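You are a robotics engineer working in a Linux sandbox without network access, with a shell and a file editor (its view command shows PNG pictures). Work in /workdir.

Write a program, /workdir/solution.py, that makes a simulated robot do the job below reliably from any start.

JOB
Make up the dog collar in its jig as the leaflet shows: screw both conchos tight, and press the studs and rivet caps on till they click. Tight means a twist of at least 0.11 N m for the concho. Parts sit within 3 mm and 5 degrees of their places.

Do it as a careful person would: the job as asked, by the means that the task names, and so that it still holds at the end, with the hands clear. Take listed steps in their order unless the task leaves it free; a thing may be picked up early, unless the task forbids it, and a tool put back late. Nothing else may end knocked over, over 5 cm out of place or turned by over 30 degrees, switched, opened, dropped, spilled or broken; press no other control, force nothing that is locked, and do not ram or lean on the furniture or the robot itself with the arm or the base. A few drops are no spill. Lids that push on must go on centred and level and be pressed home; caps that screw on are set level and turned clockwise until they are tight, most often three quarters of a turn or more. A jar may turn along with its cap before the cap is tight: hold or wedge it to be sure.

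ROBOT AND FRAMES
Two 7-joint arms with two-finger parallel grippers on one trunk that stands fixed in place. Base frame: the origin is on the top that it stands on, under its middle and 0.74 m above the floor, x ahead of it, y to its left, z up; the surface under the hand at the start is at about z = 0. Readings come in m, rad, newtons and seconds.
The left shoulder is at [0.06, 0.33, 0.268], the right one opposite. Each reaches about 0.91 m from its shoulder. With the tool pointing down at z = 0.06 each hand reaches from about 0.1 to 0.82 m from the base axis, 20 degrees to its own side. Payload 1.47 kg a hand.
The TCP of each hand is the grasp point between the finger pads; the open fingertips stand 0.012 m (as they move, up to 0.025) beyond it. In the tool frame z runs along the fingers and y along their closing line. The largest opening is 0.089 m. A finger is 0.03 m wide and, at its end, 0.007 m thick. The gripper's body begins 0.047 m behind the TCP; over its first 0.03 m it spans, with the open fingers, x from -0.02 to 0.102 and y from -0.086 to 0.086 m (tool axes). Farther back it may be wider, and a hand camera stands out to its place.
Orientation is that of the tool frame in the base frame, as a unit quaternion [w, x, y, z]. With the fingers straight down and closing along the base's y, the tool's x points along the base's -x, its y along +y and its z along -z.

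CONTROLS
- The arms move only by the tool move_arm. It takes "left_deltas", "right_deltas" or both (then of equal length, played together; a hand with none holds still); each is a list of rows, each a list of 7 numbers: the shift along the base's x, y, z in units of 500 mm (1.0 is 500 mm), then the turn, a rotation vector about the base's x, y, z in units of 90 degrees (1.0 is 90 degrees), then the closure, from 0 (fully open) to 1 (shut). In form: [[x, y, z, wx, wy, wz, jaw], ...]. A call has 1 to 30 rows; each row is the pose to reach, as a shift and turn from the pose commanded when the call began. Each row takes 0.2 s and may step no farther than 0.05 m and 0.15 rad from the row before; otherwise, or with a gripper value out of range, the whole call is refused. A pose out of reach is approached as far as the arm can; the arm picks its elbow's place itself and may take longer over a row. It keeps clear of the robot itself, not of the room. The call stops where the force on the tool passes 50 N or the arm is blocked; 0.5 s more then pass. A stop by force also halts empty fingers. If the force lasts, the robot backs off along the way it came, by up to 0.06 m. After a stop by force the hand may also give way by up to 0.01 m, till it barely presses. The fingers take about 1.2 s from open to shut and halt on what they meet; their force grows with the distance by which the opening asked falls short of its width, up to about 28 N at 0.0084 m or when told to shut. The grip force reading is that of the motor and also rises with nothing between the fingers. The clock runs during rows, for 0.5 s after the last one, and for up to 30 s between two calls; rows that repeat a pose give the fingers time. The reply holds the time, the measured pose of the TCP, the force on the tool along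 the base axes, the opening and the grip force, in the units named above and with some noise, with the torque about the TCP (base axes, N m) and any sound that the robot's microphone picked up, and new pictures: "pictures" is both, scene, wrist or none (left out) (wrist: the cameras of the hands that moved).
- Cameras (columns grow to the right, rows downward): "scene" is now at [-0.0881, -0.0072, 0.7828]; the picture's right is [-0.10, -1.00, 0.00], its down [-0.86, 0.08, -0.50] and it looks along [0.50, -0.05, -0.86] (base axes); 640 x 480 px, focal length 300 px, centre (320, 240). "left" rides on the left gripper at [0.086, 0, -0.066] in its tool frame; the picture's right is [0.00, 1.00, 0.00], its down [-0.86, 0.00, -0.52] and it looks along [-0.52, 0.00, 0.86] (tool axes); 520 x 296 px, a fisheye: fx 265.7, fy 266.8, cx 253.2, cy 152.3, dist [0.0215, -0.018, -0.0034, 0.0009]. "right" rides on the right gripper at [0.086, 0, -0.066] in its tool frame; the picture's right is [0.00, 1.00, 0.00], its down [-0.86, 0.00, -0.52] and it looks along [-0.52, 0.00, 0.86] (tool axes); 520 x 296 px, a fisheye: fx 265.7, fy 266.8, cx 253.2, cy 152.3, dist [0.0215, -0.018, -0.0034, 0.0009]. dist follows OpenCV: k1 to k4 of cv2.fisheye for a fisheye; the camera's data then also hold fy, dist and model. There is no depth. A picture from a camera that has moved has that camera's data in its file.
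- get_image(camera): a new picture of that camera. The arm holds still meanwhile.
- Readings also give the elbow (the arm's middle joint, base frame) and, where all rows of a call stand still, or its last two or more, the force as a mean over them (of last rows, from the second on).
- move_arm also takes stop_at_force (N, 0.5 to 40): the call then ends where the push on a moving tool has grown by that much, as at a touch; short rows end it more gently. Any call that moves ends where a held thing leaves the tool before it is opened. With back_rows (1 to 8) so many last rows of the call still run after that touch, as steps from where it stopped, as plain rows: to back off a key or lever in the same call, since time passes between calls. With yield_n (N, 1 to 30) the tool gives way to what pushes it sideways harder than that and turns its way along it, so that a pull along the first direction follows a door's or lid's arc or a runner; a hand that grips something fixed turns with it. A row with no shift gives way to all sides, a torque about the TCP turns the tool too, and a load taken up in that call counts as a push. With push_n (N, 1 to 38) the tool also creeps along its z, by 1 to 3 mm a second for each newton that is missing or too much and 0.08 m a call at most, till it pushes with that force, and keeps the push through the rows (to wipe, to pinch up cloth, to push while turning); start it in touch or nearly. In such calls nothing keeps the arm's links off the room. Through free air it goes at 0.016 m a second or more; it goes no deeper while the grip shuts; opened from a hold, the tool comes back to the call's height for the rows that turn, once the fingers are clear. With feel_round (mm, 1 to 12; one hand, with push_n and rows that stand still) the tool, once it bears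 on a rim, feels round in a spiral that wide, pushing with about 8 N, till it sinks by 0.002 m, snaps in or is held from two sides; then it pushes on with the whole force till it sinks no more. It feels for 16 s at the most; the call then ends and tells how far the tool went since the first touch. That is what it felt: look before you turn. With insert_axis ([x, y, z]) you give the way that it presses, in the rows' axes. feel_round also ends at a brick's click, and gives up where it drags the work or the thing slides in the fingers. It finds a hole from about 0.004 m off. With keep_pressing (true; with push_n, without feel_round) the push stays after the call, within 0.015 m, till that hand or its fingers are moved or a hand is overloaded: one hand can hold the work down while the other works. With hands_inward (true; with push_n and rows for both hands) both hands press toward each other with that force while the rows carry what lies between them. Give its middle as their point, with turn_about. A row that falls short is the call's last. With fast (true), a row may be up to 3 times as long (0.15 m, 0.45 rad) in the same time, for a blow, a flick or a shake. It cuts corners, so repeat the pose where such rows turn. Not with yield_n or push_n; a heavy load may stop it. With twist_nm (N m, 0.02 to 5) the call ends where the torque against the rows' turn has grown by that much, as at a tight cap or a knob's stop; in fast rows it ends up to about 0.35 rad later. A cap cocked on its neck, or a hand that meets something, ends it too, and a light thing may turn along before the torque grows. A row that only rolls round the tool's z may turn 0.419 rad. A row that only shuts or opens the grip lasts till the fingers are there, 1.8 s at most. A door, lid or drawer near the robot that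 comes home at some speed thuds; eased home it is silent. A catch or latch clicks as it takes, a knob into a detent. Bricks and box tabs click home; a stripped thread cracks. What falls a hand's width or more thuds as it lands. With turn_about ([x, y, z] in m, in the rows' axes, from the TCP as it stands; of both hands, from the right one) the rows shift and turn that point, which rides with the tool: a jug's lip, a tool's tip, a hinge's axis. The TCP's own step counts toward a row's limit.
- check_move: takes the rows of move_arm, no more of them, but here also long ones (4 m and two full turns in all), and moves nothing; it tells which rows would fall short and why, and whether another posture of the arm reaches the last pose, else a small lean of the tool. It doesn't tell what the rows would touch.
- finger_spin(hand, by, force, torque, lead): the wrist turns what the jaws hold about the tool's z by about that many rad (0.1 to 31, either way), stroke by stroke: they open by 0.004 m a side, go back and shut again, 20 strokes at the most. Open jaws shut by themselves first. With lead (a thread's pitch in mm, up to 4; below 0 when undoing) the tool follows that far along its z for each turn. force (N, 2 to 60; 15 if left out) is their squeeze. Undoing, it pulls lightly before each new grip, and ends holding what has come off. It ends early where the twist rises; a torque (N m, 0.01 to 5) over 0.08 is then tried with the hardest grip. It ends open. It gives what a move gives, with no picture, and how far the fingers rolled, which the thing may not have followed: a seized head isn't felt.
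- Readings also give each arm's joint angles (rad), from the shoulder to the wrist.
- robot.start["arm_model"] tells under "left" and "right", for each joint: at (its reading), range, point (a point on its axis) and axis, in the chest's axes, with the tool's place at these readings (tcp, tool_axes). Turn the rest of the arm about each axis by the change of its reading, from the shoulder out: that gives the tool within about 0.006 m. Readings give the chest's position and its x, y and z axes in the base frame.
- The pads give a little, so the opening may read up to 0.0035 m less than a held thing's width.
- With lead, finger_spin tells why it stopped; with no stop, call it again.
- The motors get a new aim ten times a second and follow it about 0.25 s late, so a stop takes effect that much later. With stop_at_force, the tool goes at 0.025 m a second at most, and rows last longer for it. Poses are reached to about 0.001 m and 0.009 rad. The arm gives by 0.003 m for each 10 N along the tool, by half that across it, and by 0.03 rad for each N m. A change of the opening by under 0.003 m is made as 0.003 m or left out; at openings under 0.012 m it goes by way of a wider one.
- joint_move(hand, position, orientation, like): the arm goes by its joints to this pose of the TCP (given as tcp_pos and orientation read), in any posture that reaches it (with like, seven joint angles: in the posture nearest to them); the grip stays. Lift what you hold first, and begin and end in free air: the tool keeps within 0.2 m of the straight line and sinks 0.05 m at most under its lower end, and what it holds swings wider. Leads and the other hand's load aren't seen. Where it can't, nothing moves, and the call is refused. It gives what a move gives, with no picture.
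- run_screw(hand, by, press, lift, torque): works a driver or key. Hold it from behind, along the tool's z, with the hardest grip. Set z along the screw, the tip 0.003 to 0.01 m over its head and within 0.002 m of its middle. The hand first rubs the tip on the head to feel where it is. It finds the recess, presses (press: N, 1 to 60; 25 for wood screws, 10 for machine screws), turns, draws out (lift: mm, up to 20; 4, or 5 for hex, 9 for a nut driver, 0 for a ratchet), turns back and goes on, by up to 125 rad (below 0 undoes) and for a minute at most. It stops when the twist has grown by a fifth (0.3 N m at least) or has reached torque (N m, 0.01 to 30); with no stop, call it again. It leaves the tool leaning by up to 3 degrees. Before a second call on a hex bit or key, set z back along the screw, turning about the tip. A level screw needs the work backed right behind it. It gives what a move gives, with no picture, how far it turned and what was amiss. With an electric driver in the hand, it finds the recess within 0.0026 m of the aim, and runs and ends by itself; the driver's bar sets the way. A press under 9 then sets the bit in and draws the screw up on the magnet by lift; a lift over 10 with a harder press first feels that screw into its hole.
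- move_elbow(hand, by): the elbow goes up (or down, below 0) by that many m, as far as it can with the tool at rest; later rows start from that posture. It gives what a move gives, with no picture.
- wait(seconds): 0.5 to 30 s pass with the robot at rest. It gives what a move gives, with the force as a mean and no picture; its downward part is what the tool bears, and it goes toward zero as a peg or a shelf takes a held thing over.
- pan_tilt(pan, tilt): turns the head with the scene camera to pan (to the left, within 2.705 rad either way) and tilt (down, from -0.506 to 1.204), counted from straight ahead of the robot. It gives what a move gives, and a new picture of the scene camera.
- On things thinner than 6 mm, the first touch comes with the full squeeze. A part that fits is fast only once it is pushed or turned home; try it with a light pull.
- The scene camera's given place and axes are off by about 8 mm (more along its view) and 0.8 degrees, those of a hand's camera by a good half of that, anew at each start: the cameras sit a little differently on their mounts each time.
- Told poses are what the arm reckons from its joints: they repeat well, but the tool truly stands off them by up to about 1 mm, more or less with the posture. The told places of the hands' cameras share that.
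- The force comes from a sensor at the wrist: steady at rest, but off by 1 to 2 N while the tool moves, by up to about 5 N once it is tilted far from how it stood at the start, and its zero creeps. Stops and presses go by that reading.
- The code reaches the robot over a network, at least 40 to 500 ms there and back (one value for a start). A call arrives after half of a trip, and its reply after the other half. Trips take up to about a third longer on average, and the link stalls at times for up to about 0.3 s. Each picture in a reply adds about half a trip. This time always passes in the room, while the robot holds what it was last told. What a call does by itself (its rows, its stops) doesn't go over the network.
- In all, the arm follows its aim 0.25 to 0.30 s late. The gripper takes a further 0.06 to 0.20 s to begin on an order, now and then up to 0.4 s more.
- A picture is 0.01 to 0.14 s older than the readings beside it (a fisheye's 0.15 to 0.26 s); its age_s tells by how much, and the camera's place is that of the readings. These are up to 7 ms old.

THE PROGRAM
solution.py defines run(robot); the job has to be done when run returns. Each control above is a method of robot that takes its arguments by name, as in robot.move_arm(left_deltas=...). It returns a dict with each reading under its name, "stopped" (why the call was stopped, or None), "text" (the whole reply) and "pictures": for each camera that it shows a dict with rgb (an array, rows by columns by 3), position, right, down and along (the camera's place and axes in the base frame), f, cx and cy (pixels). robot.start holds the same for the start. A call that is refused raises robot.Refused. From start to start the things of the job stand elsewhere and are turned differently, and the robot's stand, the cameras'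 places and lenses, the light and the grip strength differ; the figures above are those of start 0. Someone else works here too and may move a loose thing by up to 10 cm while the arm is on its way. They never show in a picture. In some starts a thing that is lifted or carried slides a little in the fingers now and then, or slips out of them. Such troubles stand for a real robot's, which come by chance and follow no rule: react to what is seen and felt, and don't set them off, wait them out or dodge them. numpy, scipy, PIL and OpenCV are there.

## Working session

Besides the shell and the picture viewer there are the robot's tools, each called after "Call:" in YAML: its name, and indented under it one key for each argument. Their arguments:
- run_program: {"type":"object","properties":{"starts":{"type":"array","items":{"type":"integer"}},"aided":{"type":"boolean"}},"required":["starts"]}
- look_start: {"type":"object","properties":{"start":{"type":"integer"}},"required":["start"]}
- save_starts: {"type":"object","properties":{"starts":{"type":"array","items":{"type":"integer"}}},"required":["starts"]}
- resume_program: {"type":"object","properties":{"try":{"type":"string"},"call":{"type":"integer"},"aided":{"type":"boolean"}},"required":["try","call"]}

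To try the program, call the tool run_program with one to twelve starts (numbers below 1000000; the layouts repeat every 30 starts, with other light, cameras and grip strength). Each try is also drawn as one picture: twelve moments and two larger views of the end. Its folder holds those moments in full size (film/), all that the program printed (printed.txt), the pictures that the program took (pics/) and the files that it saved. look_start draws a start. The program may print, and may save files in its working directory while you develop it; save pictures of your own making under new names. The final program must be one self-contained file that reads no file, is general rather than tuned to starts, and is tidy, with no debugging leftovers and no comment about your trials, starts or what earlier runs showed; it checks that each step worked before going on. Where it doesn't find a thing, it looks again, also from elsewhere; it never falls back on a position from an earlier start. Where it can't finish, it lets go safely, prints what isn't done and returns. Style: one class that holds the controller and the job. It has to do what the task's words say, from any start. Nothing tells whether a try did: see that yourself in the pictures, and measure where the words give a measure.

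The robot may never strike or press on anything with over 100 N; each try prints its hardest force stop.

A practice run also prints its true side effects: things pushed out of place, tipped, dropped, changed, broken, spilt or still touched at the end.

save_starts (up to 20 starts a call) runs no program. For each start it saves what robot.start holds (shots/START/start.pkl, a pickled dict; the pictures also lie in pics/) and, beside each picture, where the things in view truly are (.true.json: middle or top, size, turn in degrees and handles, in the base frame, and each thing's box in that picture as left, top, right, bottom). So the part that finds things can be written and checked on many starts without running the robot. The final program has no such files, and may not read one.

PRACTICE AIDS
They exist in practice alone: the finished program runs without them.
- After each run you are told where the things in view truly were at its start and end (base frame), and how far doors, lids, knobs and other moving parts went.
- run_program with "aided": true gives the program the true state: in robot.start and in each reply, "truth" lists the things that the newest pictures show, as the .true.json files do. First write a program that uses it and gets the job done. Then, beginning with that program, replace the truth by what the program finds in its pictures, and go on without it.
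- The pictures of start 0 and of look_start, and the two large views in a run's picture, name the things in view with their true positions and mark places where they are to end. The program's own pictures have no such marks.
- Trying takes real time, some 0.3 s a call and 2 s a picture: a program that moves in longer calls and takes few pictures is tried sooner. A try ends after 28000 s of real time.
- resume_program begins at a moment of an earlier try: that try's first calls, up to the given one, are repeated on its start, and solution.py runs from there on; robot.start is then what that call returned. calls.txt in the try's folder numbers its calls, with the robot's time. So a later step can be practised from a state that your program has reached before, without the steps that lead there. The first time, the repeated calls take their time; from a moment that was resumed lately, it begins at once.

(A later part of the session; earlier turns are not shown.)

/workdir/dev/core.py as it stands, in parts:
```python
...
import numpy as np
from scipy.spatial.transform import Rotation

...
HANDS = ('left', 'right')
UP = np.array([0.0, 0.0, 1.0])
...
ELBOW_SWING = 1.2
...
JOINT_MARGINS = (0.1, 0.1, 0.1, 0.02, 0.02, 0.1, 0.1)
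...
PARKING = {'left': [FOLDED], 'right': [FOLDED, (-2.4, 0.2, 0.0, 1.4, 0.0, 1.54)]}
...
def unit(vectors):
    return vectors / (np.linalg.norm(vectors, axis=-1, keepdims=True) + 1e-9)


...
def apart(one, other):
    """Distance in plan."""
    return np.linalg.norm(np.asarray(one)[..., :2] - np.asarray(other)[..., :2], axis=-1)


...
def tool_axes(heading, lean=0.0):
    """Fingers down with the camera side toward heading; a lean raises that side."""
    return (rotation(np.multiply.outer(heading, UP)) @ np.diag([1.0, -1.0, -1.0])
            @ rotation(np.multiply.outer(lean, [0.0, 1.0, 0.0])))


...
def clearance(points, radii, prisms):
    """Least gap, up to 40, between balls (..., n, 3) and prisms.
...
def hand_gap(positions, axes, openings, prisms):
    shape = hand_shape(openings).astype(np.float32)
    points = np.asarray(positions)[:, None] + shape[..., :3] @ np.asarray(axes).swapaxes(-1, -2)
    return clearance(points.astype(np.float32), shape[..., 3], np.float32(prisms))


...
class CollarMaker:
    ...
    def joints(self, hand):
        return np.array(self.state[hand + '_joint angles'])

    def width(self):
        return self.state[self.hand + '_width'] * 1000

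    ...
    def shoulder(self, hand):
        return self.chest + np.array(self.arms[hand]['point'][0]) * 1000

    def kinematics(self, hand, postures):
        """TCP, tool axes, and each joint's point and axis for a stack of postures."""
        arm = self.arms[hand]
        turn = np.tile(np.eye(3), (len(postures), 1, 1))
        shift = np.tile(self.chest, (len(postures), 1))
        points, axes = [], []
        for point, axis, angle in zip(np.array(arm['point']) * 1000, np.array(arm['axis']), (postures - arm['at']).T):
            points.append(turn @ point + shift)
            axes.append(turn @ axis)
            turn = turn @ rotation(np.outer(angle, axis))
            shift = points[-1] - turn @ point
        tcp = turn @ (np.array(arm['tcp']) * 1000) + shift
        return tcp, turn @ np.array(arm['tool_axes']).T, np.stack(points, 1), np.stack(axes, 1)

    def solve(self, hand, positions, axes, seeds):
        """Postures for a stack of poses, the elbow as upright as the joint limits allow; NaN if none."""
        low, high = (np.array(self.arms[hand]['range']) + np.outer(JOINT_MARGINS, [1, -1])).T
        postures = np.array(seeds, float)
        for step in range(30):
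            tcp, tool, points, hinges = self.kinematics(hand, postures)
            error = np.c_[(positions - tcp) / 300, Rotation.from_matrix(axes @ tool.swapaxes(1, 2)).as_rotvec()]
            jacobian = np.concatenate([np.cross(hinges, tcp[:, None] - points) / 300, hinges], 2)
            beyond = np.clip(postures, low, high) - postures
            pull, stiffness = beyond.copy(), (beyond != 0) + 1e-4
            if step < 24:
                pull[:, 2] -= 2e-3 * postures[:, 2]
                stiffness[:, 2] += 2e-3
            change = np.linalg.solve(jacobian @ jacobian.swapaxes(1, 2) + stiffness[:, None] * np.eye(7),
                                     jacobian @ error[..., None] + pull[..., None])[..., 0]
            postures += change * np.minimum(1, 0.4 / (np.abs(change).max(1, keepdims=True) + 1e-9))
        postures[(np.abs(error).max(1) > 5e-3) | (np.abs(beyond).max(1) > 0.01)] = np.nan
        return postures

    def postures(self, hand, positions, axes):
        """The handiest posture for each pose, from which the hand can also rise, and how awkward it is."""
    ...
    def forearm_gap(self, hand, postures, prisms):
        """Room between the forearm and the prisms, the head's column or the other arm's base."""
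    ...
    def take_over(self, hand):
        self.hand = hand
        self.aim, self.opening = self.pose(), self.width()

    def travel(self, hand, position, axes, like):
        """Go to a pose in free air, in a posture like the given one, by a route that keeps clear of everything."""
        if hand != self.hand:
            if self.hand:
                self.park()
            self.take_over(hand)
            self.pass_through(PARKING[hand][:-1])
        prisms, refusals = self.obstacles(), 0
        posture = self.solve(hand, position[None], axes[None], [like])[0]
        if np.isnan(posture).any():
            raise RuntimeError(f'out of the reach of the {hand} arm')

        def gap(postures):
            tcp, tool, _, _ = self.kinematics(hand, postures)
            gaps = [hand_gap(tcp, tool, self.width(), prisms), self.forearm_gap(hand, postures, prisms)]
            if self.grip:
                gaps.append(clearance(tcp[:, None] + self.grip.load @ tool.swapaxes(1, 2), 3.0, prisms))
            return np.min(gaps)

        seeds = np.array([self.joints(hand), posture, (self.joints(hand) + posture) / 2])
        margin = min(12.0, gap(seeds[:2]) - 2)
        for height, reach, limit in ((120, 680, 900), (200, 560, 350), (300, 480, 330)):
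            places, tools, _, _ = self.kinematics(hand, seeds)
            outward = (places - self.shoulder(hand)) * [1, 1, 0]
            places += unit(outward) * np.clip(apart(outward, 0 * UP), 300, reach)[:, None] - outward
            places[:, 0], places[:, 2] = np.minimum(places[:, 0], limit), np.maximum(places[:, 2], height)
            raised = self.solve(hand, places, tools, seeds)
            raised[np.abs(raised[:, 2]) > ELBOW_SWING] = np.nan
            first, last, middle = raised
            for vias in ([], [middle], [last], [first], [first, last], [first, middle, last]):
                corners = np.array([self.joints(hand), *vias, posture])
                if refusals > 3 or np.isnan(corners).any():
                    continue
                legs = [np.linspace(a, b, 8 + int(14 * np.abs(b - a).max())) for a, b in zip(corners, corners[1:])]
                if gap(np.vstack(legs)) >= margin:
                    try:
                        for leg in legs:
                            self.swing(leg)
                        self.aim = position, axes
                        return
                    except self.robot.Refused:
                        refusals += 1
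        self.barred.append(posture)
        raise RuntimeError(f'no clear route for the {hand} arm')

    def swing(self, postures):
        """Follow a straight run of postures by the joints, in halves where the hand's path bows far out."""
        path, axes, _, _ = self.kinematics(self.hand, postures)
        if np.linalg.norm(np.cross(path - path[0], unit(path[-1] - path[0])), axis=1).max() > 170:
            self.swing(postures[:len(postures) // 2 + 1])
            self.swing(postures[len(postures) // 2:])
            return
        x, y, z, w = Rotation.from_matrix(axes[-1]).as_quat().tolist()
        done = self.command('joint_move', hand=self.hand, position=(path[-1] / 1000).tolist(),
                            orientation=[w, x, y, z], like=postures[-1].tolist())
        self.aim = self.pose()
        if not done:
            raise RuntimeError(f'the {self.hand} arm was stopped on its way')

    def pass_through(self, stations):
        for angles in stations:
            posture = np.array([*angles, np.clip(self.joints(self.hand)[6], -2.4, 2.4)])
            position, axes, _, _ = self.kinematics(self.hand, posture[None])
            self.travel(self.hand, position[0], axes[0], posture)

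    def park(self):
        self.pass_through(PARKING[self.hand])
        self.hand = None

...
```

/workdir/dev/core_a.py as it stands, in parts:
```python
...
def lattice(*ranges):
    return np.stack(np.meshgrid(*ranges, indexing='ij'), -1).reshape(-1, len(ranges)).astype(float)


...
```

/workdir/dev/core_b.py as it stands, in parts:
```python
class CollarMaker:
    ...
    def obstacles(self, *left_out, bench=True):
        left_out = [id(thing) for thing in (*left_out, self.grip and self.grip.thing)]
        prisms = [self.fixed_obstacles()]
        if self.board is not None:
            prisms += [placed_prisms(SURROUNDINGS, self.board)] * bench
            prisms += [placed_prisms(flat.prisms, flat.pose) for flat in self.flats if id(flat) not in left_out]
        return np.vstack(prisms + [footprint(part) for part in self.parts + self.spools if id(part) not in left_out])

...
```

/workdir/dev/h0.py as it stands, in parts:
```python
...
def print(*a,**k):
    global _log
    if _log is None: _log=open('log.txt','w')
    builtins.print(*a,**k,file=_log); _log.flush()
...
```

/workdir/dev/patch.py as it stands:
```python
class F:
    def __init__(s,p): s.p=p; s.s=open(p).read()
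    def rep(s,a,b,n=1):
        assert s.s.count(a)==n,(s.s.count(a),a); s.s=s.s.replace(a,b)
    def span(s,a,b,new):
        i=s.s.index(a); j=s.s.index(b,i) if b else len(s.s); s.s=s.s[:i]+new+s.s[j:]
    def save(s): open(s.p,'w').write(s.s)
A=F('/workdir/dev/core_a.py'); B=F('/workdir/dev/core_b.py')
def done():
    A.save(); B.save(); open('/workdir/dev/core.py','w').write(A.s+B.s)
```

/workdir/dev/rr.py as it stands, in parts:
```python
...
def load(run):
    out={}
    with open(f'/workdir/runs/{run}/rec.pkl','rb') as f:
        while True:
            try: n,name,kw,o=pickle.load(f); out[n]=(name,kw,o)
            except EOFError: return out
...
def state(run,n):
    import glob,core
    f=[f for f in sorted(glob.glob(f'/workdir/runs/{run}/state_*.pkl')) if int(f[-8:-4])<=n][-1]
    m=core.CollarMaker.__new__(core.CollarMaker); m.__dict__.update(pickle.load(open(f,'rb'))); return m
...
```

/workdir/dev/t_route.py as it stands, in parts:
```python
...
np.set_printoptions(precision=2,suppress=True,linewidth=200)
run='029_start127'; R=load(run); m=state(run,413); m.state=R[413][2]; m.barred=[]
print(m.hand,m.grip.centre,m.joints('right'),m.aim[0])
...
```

```bash
cd /workdir; ls runs/029_start127/state_*|tail -3; grep -n "^==" runs/029_start127/log.txt | tail -3; sed -i "s/m.barred=\[\]/m.barred=[]; m.take_over('right'); f=m.flats[4]; print(f.name,f.seat); m.grip=SimpleNamespace(thing=f,centre=np.array([-10.7,0,21.6])); m.grip.load=m.grip.centre+(f.look.rim[:,0]-3*UP)@tool_axes(0,0.25)/" dev/t_route.py; dev/py t_route.py
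```

```text
runs/029_start127/state_0337.pkl
runs/029_start127/state_0359.pkl
runs/029_start127/state_0386.pkl
153:== 337 t=632 cpu=192 lay rosette
163:== 359 t=672 cpu=200 lay rosette
173:== 386 t=727 cpu=208 lay rosette
rosette (-70.0, -84.0, 23.0)
right [-10.7   0.   21.6] [ 2.04  0.2   0.08  2.95  2.21 -0.75  0.23] [ 184.8 -194.3   71.7]
[[ 185.18 -194.45   72.02   30.61   31.43   20.07]]
0 [[ 1.23 -0.17 -0.    2.83  2.59 -0.46 -1.42]] [7.78]
45 [[ 0.97 -0.3  -0.15  2.86  2.98 -0.33 -2.95]] [9.2]
90 [[ 1.53 -0.31 -0.96  2.77  3.03 -0.41  2.23]] [9.84]
135 [[ 0.36  0.03  0.    2.64 -2.74 -0.61  0.79]] [7.82]
180 [[ 0.63 -0.44 -0.    2.98  0.2   0.82 -2.66]] [1.36]
225 [[ 0.39 -0.42  0.42  2.93  0.21  0.87  2.95]] [2.57]
270 [[ 0.98  0.15  0.    2.51  2.93 -0.71 -0.41]] [7.88]
315 [[ 1.17  0.02  0.    2.66  2.72 -0.6  -0.83]] [7.82]
[[ 263.64 -109.42  120.  ]
 [ 330.   -189.    120.  ]
 [ 247.73  -49.46  120.  ]]
[[ 1.61  0.13 -0.    2.68  2.03 -0.85 -0.25]
 [ 0.53 -0.56 -0.    2.96 -0.25  0.54  0.73]
 [ 1.17 -0.14 -0.    2.53  2.74 -0.38 -1.46]]
0 [ 0.    8.12 -3.  ] [ 204.34 -120.95   48.71]
1 [ 30.61 -36.92  10.08] [ 168.83 -142.37   56.74]
1 [ 0.    8.12 -3.  ] [ 190.92 -113.66   47.12]
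1 [ 30.61 -47.11  14.76] [ 254.39 -113.06  114.38]
2 [ 30.61 -47.11  14.76] [ 254.39 -113.06  114.38]
3 [ 30.61 -47.11  14.76] [ 254.39 -113.06  114.38]
[[ 263.64 -109.42  200.  ]
 [ 330.   -189.    200.  ]
 [ 247.73  -49.46  200.  ]]
[[ 1.55 -0.1  -0.    2.57  2.21 -1.01 -0.63]
 [ 0.56 -0.75  0.    2.81 -0.17  0.87  0.66]
 [ 1.11 -0.27 -0.    2.38  2.93 -0.62 -1.73]]
0 [ 0.    8.12 -3.  ] [ 204.34 -120.95   48.71]
1 [ 30.61 -49.84  14.76] [ 166.82 -146.8    83.45]
1 [ 0.    6.2  -1.17] [174.27 -95.39  45.86]
1 [ 30.61 -61.53  14.76] [ 236.08 -113.56  163.54]
2 [ 30.61 -61.53  14.76] [ 236.08 -113.56  163.54]
3 [ 30.61 -61.53  14.76] [ 236.08 -113.56  163.54]
[[ 263.64 -109.42  300.  ]
 [ 330.   -189.    300.  ]
 [ 247.73  -49.46  300.  ]]
[[ 1.5  -0.26 -0.    2.35  2.33 -1.22 -0.98]
 [ 0.58 -0.8  -0.    2.55 -0.15  1.18  0.62]
 [ 1.08 -0.33 -0.    2.14  3.   -0.92 -1.84]]
0 [ 0.    8.12 -3.  ] [ 204.34 -120.95   48.71]
1 [ 29.68 -71.7   14.76] [ 169.23 -130.06  113.7 ]
1 [  3.36 -21.03  -0.59] [148.9   14.41  77.97]
1 [ 16.13 -81.79  14.76] [223.58 -98.29 210.74]
2 [ 16.13 -81.79  14.76] [223.58 -98.29 210.74]
3 [ 16.13 -81.79  14.76] [223.58 -98.29 210.74]
```

```bash
cd /workdir/dev; cat > p_tmp.py <<'E'
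from patch import *
B.span("""        def gap(postures):
            tcp, tool, _, _ = self.kinematics(hand, postures)""","""    def swing(self""",'''        def gap(postures):
            tcp, tool, _, _ = self.kinematics(hand, postures)
            gaps = [hand_gap(tcp, tool, self.width(), prisms), self.forearm_gap(hand, postures, prisms)]
            if self.grip:
                gaps.append(clearance(tcp[:, None] + self.grip.load @ tool.swapaxes(1, 2), 3.0, prisms))
            return np.min(gaps, 0)

        margin = min(12.0, gap(np.array([self.joints(hand), posture])).min() - 2)
        for vias in self.detours(hand, posture, gap):
            corners = np.array([self.joints(hand), *vias, posture])
            legs = [np.linspace(a, b, 8 + int(14 * np.abs(b - a).max())) for a, b in zip(corners, corners[1:])]
            if all(gap(leg).min() >= margin for leg in legs):
                try:
                    for leg in legs:
                        self.swing(leg)
                    self.aim = position, axes
                    return
                except self.robot.Refused:
                    refusals += 1
                    if refusals > 3:
                        break
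        self.barred.append(posture)
        raise RuntimeError(f'no clear route for the {hand} arm')

    def detours(self, hand, posture, gap):
        """Postures to pass on the way to another: none, then ever higher ones, then some drawn by chance."""
        yield []
        seeds = np.array([self.joints(hand), posture, (self.joints(hand) + posture) / 2])
        for height, reach, limit in ((120, 680, 900), (200, 560, 350), (300, 480, 330)):
            places, tools, _, _ = self.kinematics(hand, seeds)
            outward = (places - self.shoulder(hand)) * [1, 1, 0]
            places += unit(outward) * np.clip(apart(outward, 0 * UP), 300, reach)[:, None] - outward
            places[:, 0], places[:, 2] = np.minimum(places[:, 0], limit), np.maximum(places[:, 2], height)
            first, last, middle = self.solve(hand, places, tools, seeds)
            for vias in ([middle], [last], [first], [first, last], [first, middle, last]):
                if np.all(np.abs(np.array(vias)[:, 2]) < ELBOW_SWING):
                    yield vias
        drawn = seeds[self.random.integers(3, size=1500)] + self.random.normal(0, 0.3, (1500, 7))
        drawn = np.clip(drawn, *self.limits(hand))
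        drawn = drawn[(gap(drawn) > 25) & (self.kinematics(hand, drawn)[1][:, 2, 2] < -0.8)]
        yield from drawn[np.argsort(np.linalg.norm(drawn[:, None] - seeds[:2], axis=2).sum(1))[:120], None]

''')
B.rep("""        low, high = (np.array(self.arms[hand]['range']) + np.outer(JOINT_MARGINS, [1, -1])).T
""","""        low, high = self.limits(hand)
""")
B.rep("""    def kinematics(self, hand, postures):""","""    def limits(self, hand):
        return (np.array(self.arms[hand]['range']) + np.outer(JOINT_MARGINS, [1, -1])).T

    def kinematics(self, hand, postures):""")
done()
E
./py p_tmp.py; cat > t_route.py <<'E'
from rr import *
from core import *
import time
np.set_printoptions(precision=2,suppress=True,linewidth=200)
run='029_start127'; R=load(run); m=state(run,413); m.state=R[413][2]; m.barred=[]; m.take_over('right'); f=m.flats[4]; m.grip=SimpleNamespace(thing=f,centre=np.array([-10.7,0,21.6])); m.grip.load=m.grip.centre+(f.look.rim[:,0]-3*UP)@tool_axes(0,0.25)
m.robot=SimpleNamespace(Refused=KeyError)
m.swing=lambda leg: print('    leg',leg[-1],m.kinematics('right',leg[-1:])[0][0])
for P,hd in (([210,-189,62],180),([210,-189,62],225),([210,-189,62],135),([210,-189,62],270),([330,-189,62],0),([330,-100,75],90),([330,-100,75],180),([330,-200,75],270)):
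    A=tool_axes(np.radians(hd),0.25); q=m.postures('right',[P],A[None])[0][0]; t=time.time()
    try: m.travel('right',np.array(P,float),A,q); print(P,hd,'ok',round(time.time()-t,1))
    except RuntimeError as e: print(P,hd,e,round(time.time()-t,1))
E
./py t_route.py
cat > t_ref.py <<'E'
from rr import *
from core import *
import glob,os
rows=[]
for run in sorted(os.listdir('/workdir/runs')):
    if run<'024' or not glob.glob(f'/workdir/runs/{run}/state_00*.pkl'): continue
    R=load(run); m=state(run,200)
    for n,(name,kw,o) in R.items():
        if name=='joint_move':
            h=kw['hand']; q=np.array([kw['like']]); tcp,_,pts,_=m.kinematics(h,q)
            fore=np.linspace(pts[:,5],(pts[:,3]+pts[:,5])/2,5,axis=1); links=np.concatenate([fore,(0.7*pts[:,5]+0.3*tcp)[:,None]],1)
            out=links-m.shoulder(HANDS[h==HANDS[0]]); fb=np.hypot(apart(out,0*UP),np.maximum(out[...,2],0)).min()
            rows.append((h,round(fb),round(apart(links,m.chest).min()),'refused' in o,tuple(np.round(q[0],2)),tuple(tcp[0].round()),tuple(pts[0,5].round())))
for r in sorted(set(rows)):
    if r[3] or (r[0]=='right' and r[1]<275 ) : print(*[np.array(x).tolist() for x in r])
E
./py t_ref.py | cut -c1-170 | head -50
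```

```text
[210, -189, 62] 180 no clear route for the right arm 2.0
[210, -189, 62] 225 no clear route for the right arm 2.2
    leg [ 0.21 -0.19 -0.13  2.69 -2.5  -0.69  1.06] [ 258.49 -181.21  123.85]
    leg [ 0.36  0.03 -0.    2.64 -2.74 -0.61  0.79] [ 210. -189.   62.]
[210, -189, 62] 135 ok 1.0
[210, -189, 62] 270 no clear route for the right arm 1.7
[330, -189, 62] 0 no clear route for the right arm 2.2
[330, -100, 75] 90 no clear route for the right arm 1.9
[330, -100, 75] 180 no clear route for the right arm 2.1
[330, -200, 75] 270 no clear route for the right arm 2.1
right 207 181 False [1.27, 0.68, 0.0, 1.43, -0.01, 1.3, 2.8] [228.0, 210.0, 93.0] [224.0, 204.0, 351.0]
right 216 180 False [1.24, 0.61, -0.0, 1.65, 0.28, 0.98, -2.07] [204.0, 233.0, 72.0] [230.0, 166.0, 320.0]
right 220 146 True [1.32, 0.57, 0.0, 1.82, -1.11, 0.93, 2.16] [337.0, 202.0, 89.0] [181.0, 147.0, 287.0]
right 220 146 True [1.32, 0.57, 0.0, 1.82, -1.11, 0.94, 2.16] [337.0, 202.0, 89.0] [181.0, 147.0, 287.0]
right 225 142 True [1.33, 0.51, -0.0, 1.83, -1.07, 0.96, 2.1] [337.0, 202.0, 120.0] [178.0, 145.0, 316.0]
right 226 164 False [1.26, 0.51, -0.0, 1.77, 0.0, 0.86, -1.35] [233.0, 219.0, 88.0] [210.0, 146.0, 335.0]
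right 228 155 True [1.29, 0.42, -0.0, 1.64, -0.0, 1.09, -1.86] [223.0, 228.0, 177.0] [202.0, 155.0, 423.0]
right 230 188 False [1.21, 0.58, 0.0, 1.63, 0.26, 1.06, -2.16] [218.0, 224.0, 92.0] [244.0, 163.0, 342.0]
right 233 170 False [1.25, 0.52, 0.0, 1.75, 0.0, 0.87, 0.72] [244.0, 219.0, 88.0] [220.0, 147.0, 335.0]
right 236 149 False [1.29, 0.4, -0.0, 1.94, -0.0, 0.8, 2.34] [208.0, 187.0, 88.0] [187.0, 114.0, 335.0]
right 238 165 True [1.26, 0.44, 0.0, 1.61, -0.0, 1.1, -0.31] [241.0, 229.0, 176.0] [217.0, 157.0, 423.0]
right 240 150 False [1.29, 0.38, -0.0, 1.96, -0.0, 0.8, -1.85] [209.0, 183.0, 91.0] [188.0, 110.0, 337.0]
right 240 150 False [1.29, 0.38, 0.0, 1.96, -0.0, 0.8, 1.29] [209.0, 183.0, 91.0] [188.0, 110.0, 337.0]
right 242 145 False [1.3, 0.35, 0.0, 2.01, -0.0, 0.78, -0.79] [198.0, 174.0, 88.0] [178.0, 101.0, 335.0]
right 246 146 False [1.3, 0.34, 0.0, 2.03, -0.0, 0.77, -0.79] [198.0, 169.0, 88.0] [178.0, 96.0, 335.0]
right 246 146 False [1.3, 0.34, -0.0, 2.03, -0.0, 0.77, 2.35] [198.0, 169.0, 88.0] [178.0, 96.0, 335.0]
right 249 176 False [1.23, 0.46, -0.0, 1.58, -0.0, 1.1, 1.23] [258.0, 229.0, 176.0] [232.0, 157.0, 423.0]
right 250 159 False [1.26, 0.39, 0.0, 1.95, -0.0, 0.8, 1.26] [224.0, 179.0, 88.0] [201.0, 107.0, 335.0]
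right 250 176 False [1.23, 0.45, 0.0, 1.58, -0.0, 1.1, 1.23] [258.0, 228.0, 177.0] [233.0, 157.0, 423.0]
right 253 169 False [1.24, 0.39, -0.0, 1.68, -0.0, 1.07, -0.86] [248.0, 213.0, 176.0] [223.0, 141.0, 423.0]
right 256 158 False [1.26, 0.36, -0.0, 2.01, -0.0, 0.78, -2.4] [219.0, 168.0, 88.0] [196.0, 96.0, 335.0]
right 256 172 False [1.22, 0.44, 0.0, 1.89, -0.0, 0.82, -0.87] [248.0, 188.0, 88.0] [222.0, 116.0, 335.0]
right 256 183 False [1.2, 0.5, 0.0, 1.79, 0.0, 0.86, 1.2] [266.0, 203.0, 88.0] [238.0, 133.0, 335.0]
right 257 168 False [1.23, 0.41, -0.0, 1.93, -0.0, 0.81, -1.39] [240.0, 181.0, 88.0] [215.0, 109.0, 335.0]
right 257 168 False [1.23, 0.41, 0.0, 1.93, -0.0, 0.81, 1.76] [240.0, 181.0, 88.0] [215.0, 109.0, 335.0]
right 258 173 False [1.22, 0.43, 0.0, 1.89, -0.0, 0.82, -1.92] [248.0, 185.0, 88.0] [222.0, 114.0, 335.0]
right 258 173 False [1.22, 0.43, 0.0, 1.89, -0.0, 0.82, 1.22] [248.0, 185.0, 88.0] [222.0, 114.0, 335.0]
right 260 154 False [1.27, 0.25, -0.0, 1.88, -0.0, 1.01, -1.87] [216.0, 178.0, 177.0] [193.0, 105.0, 423.0]
right 265 156 False [1.27, 0.31, 0.0, 2.08, -0.0, 0.76, 0.74] [211.0, 153.0, 90.0] [188.0, 80.0, 336.0]
right 265 171 False [1.22, 0.35, -0.0, 1.74, -0.0, 1.05, -0.87] [251.0, 197.0, 177.0] [225.0, 125.0, 423.0]
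right 265 171 False [1.22, 0.39, 0.0, 1.9, 0.09, 1.09, 0.27] [210.0, 131.0, 93.0] [219.0, 110.0, 350.0]
right 265 199 False [1.17, 0.56, 0.0, 1.68, -0.0, 0.9, 0.65] [290.0, 216.0, 88.0] [261.0, 146.0, 335.0]
right 266 185 False [1.19, 0.47, -0.0, 1.83, -0.0, 0.84, -1.95] [269.0, 192.0, 88.0] [241.0, 122.0, 335.0]
right 266 185 False [1.19, 0.47, 0.0, 1.83, -0.0, 0.84, 1.19] [269.0, 192.0, 88.0] [241.0, 122.0, 335.0]
right 268 163 False [1.24, 0.27, -0.0, 1.86, -0.0, 1.02, 0.2] [232.0, 178.0, 177.0] [207.0, 106.0, 423.0]
right 271 175 False [1.21, 0.39, -0.0, 1.96, -0.0, 0.79, 0.16] [250.0, 169.0, 88.0] [223.0, 98.0, 335.0]
right 273 166 False [1.23, 0.33, -0.0, 2.05, 0.0, 0.76, -2.43] [231.0, 153.0, 88.0] [205.0, 82.0, 335.0]
right 274 156 False [1.27, 0.27, 0.0, 2.14, -0.0, 0.74, -0.3] [206.0, 139.0, 88.0] [183.0, 67.0, 335.0]
right 274 178 False [1.2, 0.39, -0.0, 1.91, 0.11, 1.08, 0.33] [217.0, 128.0, 93.0] [229.0, 105.0, 350.0]
right 278 160 True [1.25, 0.19, -0.0, 1.98, 0.0, 0.97, -1.36] [218.0, 153.0, 170.0] [194.0, 81.0, 417.0]
```

```bash
cd /workdir/dev; cat > p_tmp.py <<'E'
from patch import *
B.span("""        margin = min(12.0, gap(np.array([self.joints(hand), posture])).min() - 2)""","""    def swing(self""",'''        stations = self.stations(hand, posture)
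        margin = min(12.0, gap(stations[:2]).min() - 2)
        stations = stations[gap(stations) >= margin]
        lengths = 0.6 + np.linalg.norm(stations[:, None] - stations, axis=2)
        while refusals < 3:
            stations[0], stops = self.joints(hand), [0]
            onward = dijkstra(lengths, indices=1, return_predecessors=True)[1]
            while onward[stops[-1]] >= 0:
                stops.append(onward[stops[-1]])
            legs = {(a, b): np.linspace(stations[a], stations[b], 8 + int(14 * np.abs(stations[b] - stations[a]).max()))
                    for a, b in zip(stops, stops[1:])}
            if not legs:
                break
            blocked = [ends for ends, leg in legs.items() if gap(leg).min() < margin]
            if not blocked:
                try:
                    for ends, leg in legs.items():
                        self.swing(leg)
                    self.aim = position, axes
                    return
                except self.robot.Refused:
                    blocked, refusals = [ends], refusals + 1
            for a, b in blocked:
                lengths[a, b] = lengths[b, a] = np.inf
        self.barred.append(posture)
        raise RuntimeError(f'no clear route for the {hand} arm')

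    def stations(self, hand, posture):
        """The present posture, another one, and higher postures that a route between them may pass."""
        ends = np.array([self.joints(hand), posture])
        seeds = np.vstack([ends, ends.mean(0)])
        places, tools, _, _ = self.kinematics(hand, seeds)
        outward = (places - self.shoulder(hand)) * [1, 1, 0]
        raised = [places + 45 * UP]
        for height, reach, limit in ((120, 680, 900), (200, 560, 350), (300, 480, 330)):
            moved = places - outward + unit(outward) * np.clip(apart(outward, 0 * UP), 300, reach)[:, None]
            raised.append(np.clip(moved, [-np.inf, -np.inf, height], [limit, np.inf, np.inf]))
        found = self.solve(hand, np.vstack(raised), np.vstack([tools] * 4), np.vstack([seeds] * 4))
        return np.vstack([ends, found[np.abs(found[:, 2]) < ELBOW_SWING]])

''')
B.rep("""        low, high = self.limits(hand)
""","""        low, high = (np.array(self.arms[hand]['range']) + np.outer(JOINT_MARGINS, [1, -1])).T
""")
B.span("    def limits(self, hand):","    def kinematics(self, hand, postures):","")
A.rep("from scipy.spatial.transform","from scipy.sparse.csgraph import dijkstra\nfrom scipy.spatial.transform")
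done()
E
./py p_tmp.py; ./py t_route.py; awk 'length>120' core.py
```

```text
    leg [ 2.06 -0.03 -0.    2.93  2.33 -0.9  -0.06] [ 185.18 -194.45  117.02]
    leg [ 0.61 -0.61  0.    2.93  0.17  1.03 -2.63] [ 210. -189.  107.]
    leg [ 0.63 -0.44  0.    2.98  0.2   0.82 -2.66] [ 210. -189.   62.]
[210, -189, 62] 180 ok 0.2
    leg [ 2.06 -0.03 -0.    2.93  2.33 -0.9  -0.06] [ 185.18 -194.45  117.02]
    leg [ 0.44 -0.58  0.34  2.88  0.19  1.07  2.95] [ 210. -189.  107.]
    leg [ 0.39 -0.42  0.42  2.93  0.21  0.87  2.95] [ 210. -189.   62.]
[210, -189, 62] 225 ok 0.2
[210, -189, 62] 135 no clear route for the right arm 0.6
[210, -189, 62] 270 no clear route for the right arm 0.4
    leg [ 2.06 -0.03 -0.    2.93  2.33 -0.9  -0.06] [ 185.18 -194.45  117.02]
    leg [ 0.46 -0.3  -0.    2.99 -0.46  0.25  0.9 ] [ 330. -189.   62.]
[330, -189, 62] 0 ok 0.1
[330, -100, 75] 90 no clear route for the right arm 0.5
[330, -100, 75] 180 no clear route for the right arm 0.4
[330, -200, 75] 270 no clear route for the right arm 0.5
```

```bash
cd /workdir/dev; cat >> t_route.py <<'E'
hand='right'; prisms=m.obstacles()
def gaps(P):
    tcp,tool,_,_=m.kinematics(hand,P)
    return np.c_[tcp,hand_gap(tcp,tool,36.,prisms),m.forearm_gap(hand,P,prisms),clearance(tcp[:,None]+m.grip.load@tool.swapaxes(1,2),3.0,prisms)]
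A=tool_axes(np.radians(90),0.25); q=m.postures('right',[[330,-100,75]],A[None])[0][0]
S=m.stations(hand,q); print(np.c_[S,gaps(S)])
for s in S:
    G=gaps(np.linspace(S[2],s,40)); print(G[:,3:].min(0),G[G[:,3:].min(1).argmin(),:3])
E
./py t_route.py | tail -29
```

```text
[330, -200, 75] 270 no clear route for the right arm 0.4
[[   2.04    0.2     0.08    2.95    2.21   -0.75    0.23  185.18 -194.45   72.02   30.61   31.43   20.07]
 [   0.66   -0.15    0.      2.76    0.5     0.42   -1.35  330.   -100.     75.     40.     40.     33.42]
 [   2.06   -0.03   -0.      2.93    2.33   -0.9    -0.06  185.18 -194.45  117.02   30.61   24.74   40.  ]
 [   0.63   -0.3     0.      2.73    0.37    0.59   -1.24  330.   -100.    120.     40.     40.     40.  ]
 [   1.18   -0.01    0.      2.52    2.84   -0.32   -2.27  225.19  -47.42   77.2    40.     40.     18.36]
 [   1.61    0.13   -0.      2.68    2.03   -0.85   -0.25  263.64 -109.42  120.     40.    -46.16   40.  ]
 [   0.63   -0.3     0.      2.73    0.37    0.59   -1.24  330.   -100.    120.     40.     40.     40.  ]
 [   1.14   -0.1    -0.      2.47    2.95   -0.46   -2.42  225.19  -47.42  120.     40.     40.     40.  ]
 [   1.55   -0.1    -0.      2.57    2.21   -1.01   -0.63  263.64 -109.42  200.     40.    -47.25   40.  ]
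 [   0.6    -0.47   -0.      2.62    0.27    0.87   -1.13  330.   -100.    200.     40.     40.     40.  ]
 [   1.12   -0.23   -0.      2.34    3.02   -0.71   -2.53  225.19  -47.42  200.     40.     40.     40.  ]
 [   1.5    -0.26   -0.      2.35    2.33   -1.22   -0.98  263.64 -109.42  300.     40.    -34.84   40.  ]
 [   0.58   -0.55   -0.      2.39    0.23    1.17   -1.07  330.   -100.    300.     40.     40.     40.  ]
 [   1.17   -0.29   -0.05    2.1     3.03   -1.     -2.56  225.19  -47.42  300.     40.     40.     40.  ]]
[30.61 24.74 20.07] [ 185.18 -194.45   72.02]
[30.61  1.96 18.88] [218.4  -94.53  84.02]
[30.61 24.74 40.  ] [ 185.18 -194.45  117.02]
[30.61  0.17 26.7 ] [212.61 -76.4   88.68]
[ 30.61 -37.08  10.66] [ 159.31 -154.94   68.07]
[ 30.61 -47.    40.  ] [ 254.58 -114.47  119.31]
[30.61  0.17 26.7 ] [212.61 -76.4   88.68]
[ 30.61 -39.89  40.  ] [ 157.44 -159.83   85.48]
[ 30.61 -58.5   40.  ] [ 237.4  -119.34  176.3 ]
[30.61 -7.46 35.12] [199.12 -45.14  97.57]
[ 30.61 -49.45  40.  ] [ 159.47 -155.56  115.71]
[ 26.55 -73.41  40.  ] [ 221.13 -112.13  223.33]
[ 30.61 -22.32  40.  ] [183.19   9.69 117.61]
[ 30.61 -68.15  40.  ] [ 162.31 -139.44  150.08]
```

```bash
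cd /workdir/dev; cat > p_tmp.py <<'E'
from patch import *
B.rep("""        return np.vstack([ends, found[np.abs(found[:, 2]) < ELBOW_SWING]])
""","""        tucked = lattice([0.2, 0.6], [-0.7], [0], [2.85], [0], [1.0], ends[:, 6])
        return np.vstack([ends, found[np.abs(found[:, 2]) < ELBOW_SWING], tucked])
""")
B.rep("The present posture, another one, and higher postures that a route between them may pass.","The present posture, another one, and raised or tucked postures that a route between them may pass.")
done()
E
./py p_tmp.py; ./py t_route.py | head -32; cat dry.py | head -70
```

```text
    leg [ 2.06 -0.03 -0.    2.93  2.33 -0.9  -0.06] [ 185.18 -194.45  117.02]
    leg [ 0.61 -0.61  0.    2.93  0.17  1.03 -2.63] [ 210. -189.  107.]
    leg [ 0.63 -0.44  0.    2.98  0.2   0.82 -2.66] [ 210. -189.   62.]
[210, -189, 62] 180 ok 0.2
    leg [ 2.06 -0.03 -0.    2.93  2.33 -0.9  -0.06] [ 185.18 -194.45  117.02]
    leg [ 0.44 -0.58  0.34  2.88  0.19  1.07  2.95] [ 210. -189.  107.]
    leg [ 0.39 -0.42  0.42  2.93  0.21  0.87  2.95] [ 210. -189.   62.]
[210, -189, 62] 225 ok 0.3
    leg [ 2.06 -0.03 -0.    2.93  2.33 -0.9  -0.06] [ 185.18 -194.45  117.02]
    leg [ 0.6  -0.7   0.    2.85  0.    1.    0.23] [ 270.06 -186.21  156.01]
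    leg [ 0.38 -0.1  -0.    2.61 -2.8  -0.76  0.91] [ 210. -189.  107.]
    leg [ 0.36  0.03 -0.    2.64 -2.74 -0.61  0.79] [ 210. -189.   62.]
[210, -189, 62] 135 ok 0.7
    leg [ 2.06 -0.03 -0.    2.93  2.33 -0.9  -0.06] [ 185.18 -194.45  117.02]
    leg [ 0.6  -0.7   0.    2.85  0.    1.   -0.41] [ 270.03 -186.23  156.01]
    leg [ 0.97  0.02 -0.    2.48  2.95 -0.85 -0.46] [ 210. -189.  107.]
    leg [ 0.98  0.15 -0.    2.51  2.93 -0.71 -0.41] [ 210. -189.   62.]
[210, -189, 62] 270 ok 0.5
    leg [ 2.06 -0.03 -0.    2.93  2.33 -0.9  -0.06] [ 185.18 -194.45  117.02]
    leg [ 0.46 -0.3  -0.    2.99 -0.46  0.25  0.9 ] [ 330. -189.   62.]
[330, -189, 62] 0 ok 0.1
[330, -100, 75] 90 no clear route for the right arm 0.7
[330, -100, 75] 180 no clear route for the right arm 0.6
[330, -200, 75] 270 no clear route for the right arm 0.6
[[   2.04    0.2     0.08    2.95    2.21   -0.75    0.23  185.18 -194.45   72.02   30.61   31.43   20.07]
 [   0.66   -0.15    0.      2.76    0.5     0.42   -1.35  330.   -100.     75.     40.     40.     33.42]
 [   2.06   -0.03   -0.      2.93    2.33   -0.9    -0.06  185.18 -194.45  117.02   30.61   24.74   40.  ]
 [   0.63   -0.3     0.      2.73    0.37    0.59   -1.24  330.   -100.    120.     40.     40.     40.  ]
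 [   1.18   -0.01    0.      2.52    2.84   -0.32   -2.27  225.19  -47.42   77.2    40.     40.     18.36]
 [   1.61    0.13   -0.      2.68    2.03   -0.85   -0.25  263.64 -109.42  120.     40.    -46.16   40.  ]
 [   0.63   -0.3     0.      2.73    0.37    0.59   -1.24  330.   -100.    120.     40.     40.     40.  ]
 [   1.14   -0.1    -0.      2.47    2.95   -0.46   -2.42  225.19  -47.42  120.     40.     40.     40.  ]
"""dev only: kinematic dry run of the planners with true places"""
import sys,pickle,time,traceback; sys.path.insert(0,'/workdir/dev')
import numpy as np, core
from core import *
np.set_printoptions(precision=2,suppress=True,linewidth=200)
KIND={'rivet cap':'cap','concho':'concho','cone stud':'stud'}
L=pickle.load(open('/workdir/dev/layouts.pkl','rb'))
class Bot:
    class Refused(Exception): pass
    def __init__(s,n):
        s.start=pickle.load(open(f'/workdir/shots/{n}/start.pkl','rb')); s.st=dict(s.start); s.calls=0; s.pics=0; s.t=0; s.warn=[]
    def put(s,hand,q):
        p,R,_,_=s.m.kinematics(hand,q[None]); x,y,z,w=Rotation.from_matrix(R[0]).as_quat()
        s.st[hand+'_tcp_pos']=p[0]/1000; s.st[hand+'_orientation']=[w,x,y,z]; s.st[hand+'_joint angles']=q
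    def out(s,text=''):
        s.calls+=1; s.st['text']=text; s.st['stopped']=None; return dict(s.st)
    def joint_move(s,hand,position,orientation,like):
        s.t+=1+np.abs(np.array(like)-s.st[hand+'_joint angles']).max(); s.put(hand,np.array(like)); return s.out()
    def move_arm(s,left_deltas=None,right_deltas=None,**kw):
        hand='left' if left_deltas else 'right'; rows=np.array(left_deltas or right_deltas); assert len(rows)<=30
        st=np.diff(np.vstack([np.zeros(7),rows]),axis=0)
        assert np.linalg.norm(st[:,:3],axis=1).max()*500<=50.01 and np.linalg.norm(st[:,3:6],axis=1).max()*np.pi/2<=0.15,rows
        assert np.isfinite(rows).all()
        q=np.array(s.st[hand+'_joint angles']); p,R,_,_=s.m.kinematics(hand,q[None]); r=rows[-1]; s.t+=0.2*len(rows)+0.8
        s.pics+='pictures' in kw
        q2=s.m.solve(hand,p+r[:3]*500,rotation(r[3:6]*np.pi/2)@R,[q])[0]
        w=(1-r[6])*89
        s.st[hand+'_width']=max(w,s.m.between)/1000
        if np.isnan(q2).any():
            s.warn.append(('reach',hand,p[0].round(),(r[:3]*500).round())); return s.out('out of reach')
        s.put(hand,q2); return s.out('')
    def finger_spin(s,**kw): return s.out('torque asked for')
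core.fit_drawings=lambda m,v,g,sp:(np.array(g,float),1.5)
core.blank=lambda *a:0
core.climb=lambda sc,start,*a:np.array(start,float)
core.part_match=lambda k,v,p,*a:(np.ones(len(p)),np.ones(len(p)))
class Dry(CollarMaker):
    between=0
    def photograph(s,position=None,opening=None):
        s.move(position,opening=opening,hold=1,pictures='wrist'); p,R=s.pose()
        return SimpleNamespace(tcp=p,tool=R,origin=p+R@CAMERA_AXES@CAMERA_OFFSET)
    def survey(s):
        for hand in HANDS:
            s.take_over(hand); x,y,z=s.aim[0]; s.move([min(x,330),y,max(z,330)],speed=200)
        for hand in HANDS: s.take_over(hand); s.park()
        T=L[s.n]; g=lambda nm:[t for t in T if nm in t['name']]
        s.board=np.r_[np.array(g('strap')[0]['centre'][:2])*1000-[83,0],0,0,0,0]
        t=(g('leaflet')+[dict(centre=(s.board[:3]+[285,50,0])/1000,yaw=-90)])[0]; s.leaflet=np.r_[np.array(t['centre'][:2])*1000,0,np.radians(t['yaw']+90),0,0]
        s.leaflet[:2]-=79.5*np.array([np.cos(s.leaflet[3]),np.sin(s.leaflet[3])])
        for f in s.flats: f.pose=s.on_board(f.rack)
        for hand in HANDS:
            side=np.sign(s.shoulder(hand)[1]); position=placed([25,20*side,150],s.board); x,y,_=position-s.shoulder(hand)
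            [s.shoot(hand,position,np.arctan2(y,x)+side*turn) for turn in (2.4,0.8,-0.8,-2.4)]; s.sweep(hand,70)
        rnd=np.random.default_rng(s.n+s.seed)
        for t in T:
            if t['name'] in KIND:
                ax=tilted(np.radians(t['tilt']),np.radians(t['yaw']) if not s.seed else rnd.uniform(0,7)); k=KIND[t['name']]; c=np.array(t['centre'])*1000
                s.parts.append(SimpleNamespace(kind=k,centre=c,axis=ax,quality=1,doubt=0))
            if 'spool' in t['name']: s.spools.append(SimpleNamespace(kind='spool',centre=np.array(t['centre'])*1000,axis=UP))
        return True
    def examine(s,part): s.look_at(part.centre,3); return part
    def register(s,views): pass
    def gauge(s,e): return e[2]
    def nudge(s,p): s.note.append('NUDGE'); super().nudge(p)
    def find_flat(s,f): return s.look_at(f.pose[:3],2)
    def take_flat(s,f): super().take_flat(f); g=s.grip; s.note.append(f'{s.hand[0]}{f.name[:3]}{g.width:.0f}/{g.centre[0]:.0f}/{g.sink}')
    def close_on(s,p,a,w,**k):
        s.between=w; super().close_on(p,a,w,**k)
    def let_go(s):
        g=s.grip; s.between=0; super().let_go()
```

```bash
cd /workdir/dev; cat > p_tmp.py <<'E'
from patch import *
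B.span("""    def travel(self, hand, position, axes, like):""","""    def stations(self""",'''    def travel(self, hand, position, axes, like):
        """Go to a pose in free air, in a posture like the given one."""
        if hand != self.hand:
            if self.hand:
                self.park()
            self.take_over(hand)
            self.pass_through(PARKING[hand][:-1])
        posture = self.solve(hand, position[None], axes[None], [like])[0]
        if np.isnan(posture).any():
            raise RuntimeError(f'out of the reach of the {hand} arm')
        stations, tolls = self.stations(posture), {}
        for _ in range(3):
            stations[0] = self.joints(hand)
            legs = self.route(stations, tolls)
            if not legs:
                break
            try:
                for ends, leg in legs.items():
                    self.swing(leg)
                self.aim = position, axes
                return
            except self.robot.Refused:
                tolls[ends] = np.inf
        self.barred.append(posture)
        raise RuntimeError(f'no clear route for the {hand} arm')

    def route(self, stations, tolls):
        """The legs of the shortest clear way from the first station to the second, by the numbers of their ends.

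        A leg is checked when a way would use it; its toll tells how tight it is.
        """
        prisms = self.obstacles()

        def gap(postures):
            tcp, tool, _, _ = self.kinematics(self.hand, postures)
            gaps = [hand_gap(tcp, tool, self.width(), prisms), self.forearm_gap(self.hand, postures, prisms)]
            if self.grip:
                gaps.append(clearance(tcp[:, None] + self.grip.load @ tool.swapaxes(1, 2), 3.0, prisms))
            return np.min(gaps)

        margin = min(12.0, gap(stations[:2]) - 2)
        while True:
            lengths = 0.6 + np.linalg.norm(stations[:, None] - stations, axis=2)
            for (a, b), toll in tolls.items():
                lengths[a, b] = lengths[b, a] = lengths[a, b] + toll
            onward, stops = dijkstra(lengths, indices=1, return_predecessors=True)[1], [0]
            while onward[stops[-1]] >= 0:
                stops.append(onward[stops[-1]])
            legs = {(a, b): np.linspace(stations[a], stations[b], 8 + int(14 * np.abs(stations[b] - stations[a]).max()))
                    for a, b in zip(stops, stops[1:])}
            unchecked = [ends for ends in legs if ends not in tolls]
            if not unchecked:
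                return legs
            for ends in unchecked:
                room = gap(legs[ends])
                tolls[ends] = 0 if room >= margin else 20 if room >= 3 else np.inf

''')
B.rep("def stations(self, hand, posture):","def stations(self, posture):")
B.rep("""        ends = np.array([self.joints(hand), posture])
        seeds = np.vstack([ends, ends.mean(0)])
        places, tools, _, _ = self.kinematics(hand, seeds)
        outward = (places - self.shoulder(hand)) * [1, 1, 0]
""","""        ends = np.array([self.joints(self.hand), posture])
        seeds = np.vstack([ends, ends.mean(0)])
        places, tools, _, _ = self.kinematics(self.hand, seeds)
        outward = (places - self.shoulder(self.hand)) * [1, 1, 0]
""")
B.rep("found = self.solve(hand, np.vstack(raised)","found = self.solve(self.hand, np.vstack(raised)")
done()
E
./py p_tmp.py; ./py t_route.py 2>&1| grep "^\[[23]"; awk 'length>120' core.py; sed -n 70,120p dry.py
```

```text
[210, -189, 62] 180 ok 0.3
[210, -189, 62] 225 ok 0.3
[210, -189, 62] 135 ok 0.7
[210, -189, 62] 270 ok 0.5
[330, -189, 62] 0 ok 0.1
[330, -100, 75] 90 ok 0.5
[330, -100, 75] 180 ok 0.6
[330, -200, 75] 270 ok 0.5
        g=s.grip; s.between=0; super().let_go()
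        if hasattr(g.thing,'kind'):
            p=g.thing; t=np.degrees(np.arccos(p.axis[2]))
            if any(p is q for q in s.parts):
                s.note.append(f'{s.hand[0]}{p.kind[:2]}{s.t0:.0f}>{t:.0f}'+(str(p.centre[:2].round()) if s.t0<1 else ''))
                p.axis=UP if t<32 else tilted(np.pi/2,np.arctan2(p.axis[1],p.axis[0])); p.centre[2]=12+extent(p.kind,p.axis,-UP)
        else: g.thing.pose[2]=g.thing.seat[2]
    def take_part(s,part,post):
        s.t0=np.degrees(np.arccos(part.axis[2])); s.cur=part
        try: super().take_part(part,post)
        except RuntimeError as e: raise RuntimeError(f'{e} take {part.kind} {(part.centre-s.board[:3]).round()} tilt {s.t0:.0f}')
    def press(s,post): s.clicked=False; super().press(post); post.covered=True; return True
    def screw(s,post): s.between=25; r=super().screw(post); s.between=0; return r
    def next_part(s,kind):
        assert any(p.kind==kind for p in s.parts); return super().next_part(kind)
    def take_stock(s,*a): pass
    def persist(s,step,*things,goes=6):
        def st(*a):
            try: return step(*a)
            except RuntimeError as e:
                print('   ',*[f.name for f in traceback.extract_tb(e.__traceback__)][1:],*[getattr(x,'name','') for x in a],end=' '); raise
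        return super().persist(st,*things,goes=min(goes,8))
if __name__=='__main__':
    for n in map(int,sys.argv[2:]):
        b=Bot(n); m=b.m=Dry(b); m.n=n; m.seed=int(sys.argv[1]); m.note=[]; t=time.time()
        for h in HANDS: b.put(h,np.array(b.st[h+'_joint angles']))
        m.state=dict(b.st)
        print('==',n,end=' ')
        try: m.run()
        except Exception: print(traceback.format_exc()[-500:])
        print(f'  calls {b.calls} pics {b.pics} sim {b.t:.0f}s cpu {time.time()-t:.0f}s',' '.join(m.note),b.warn,flush=True)
```

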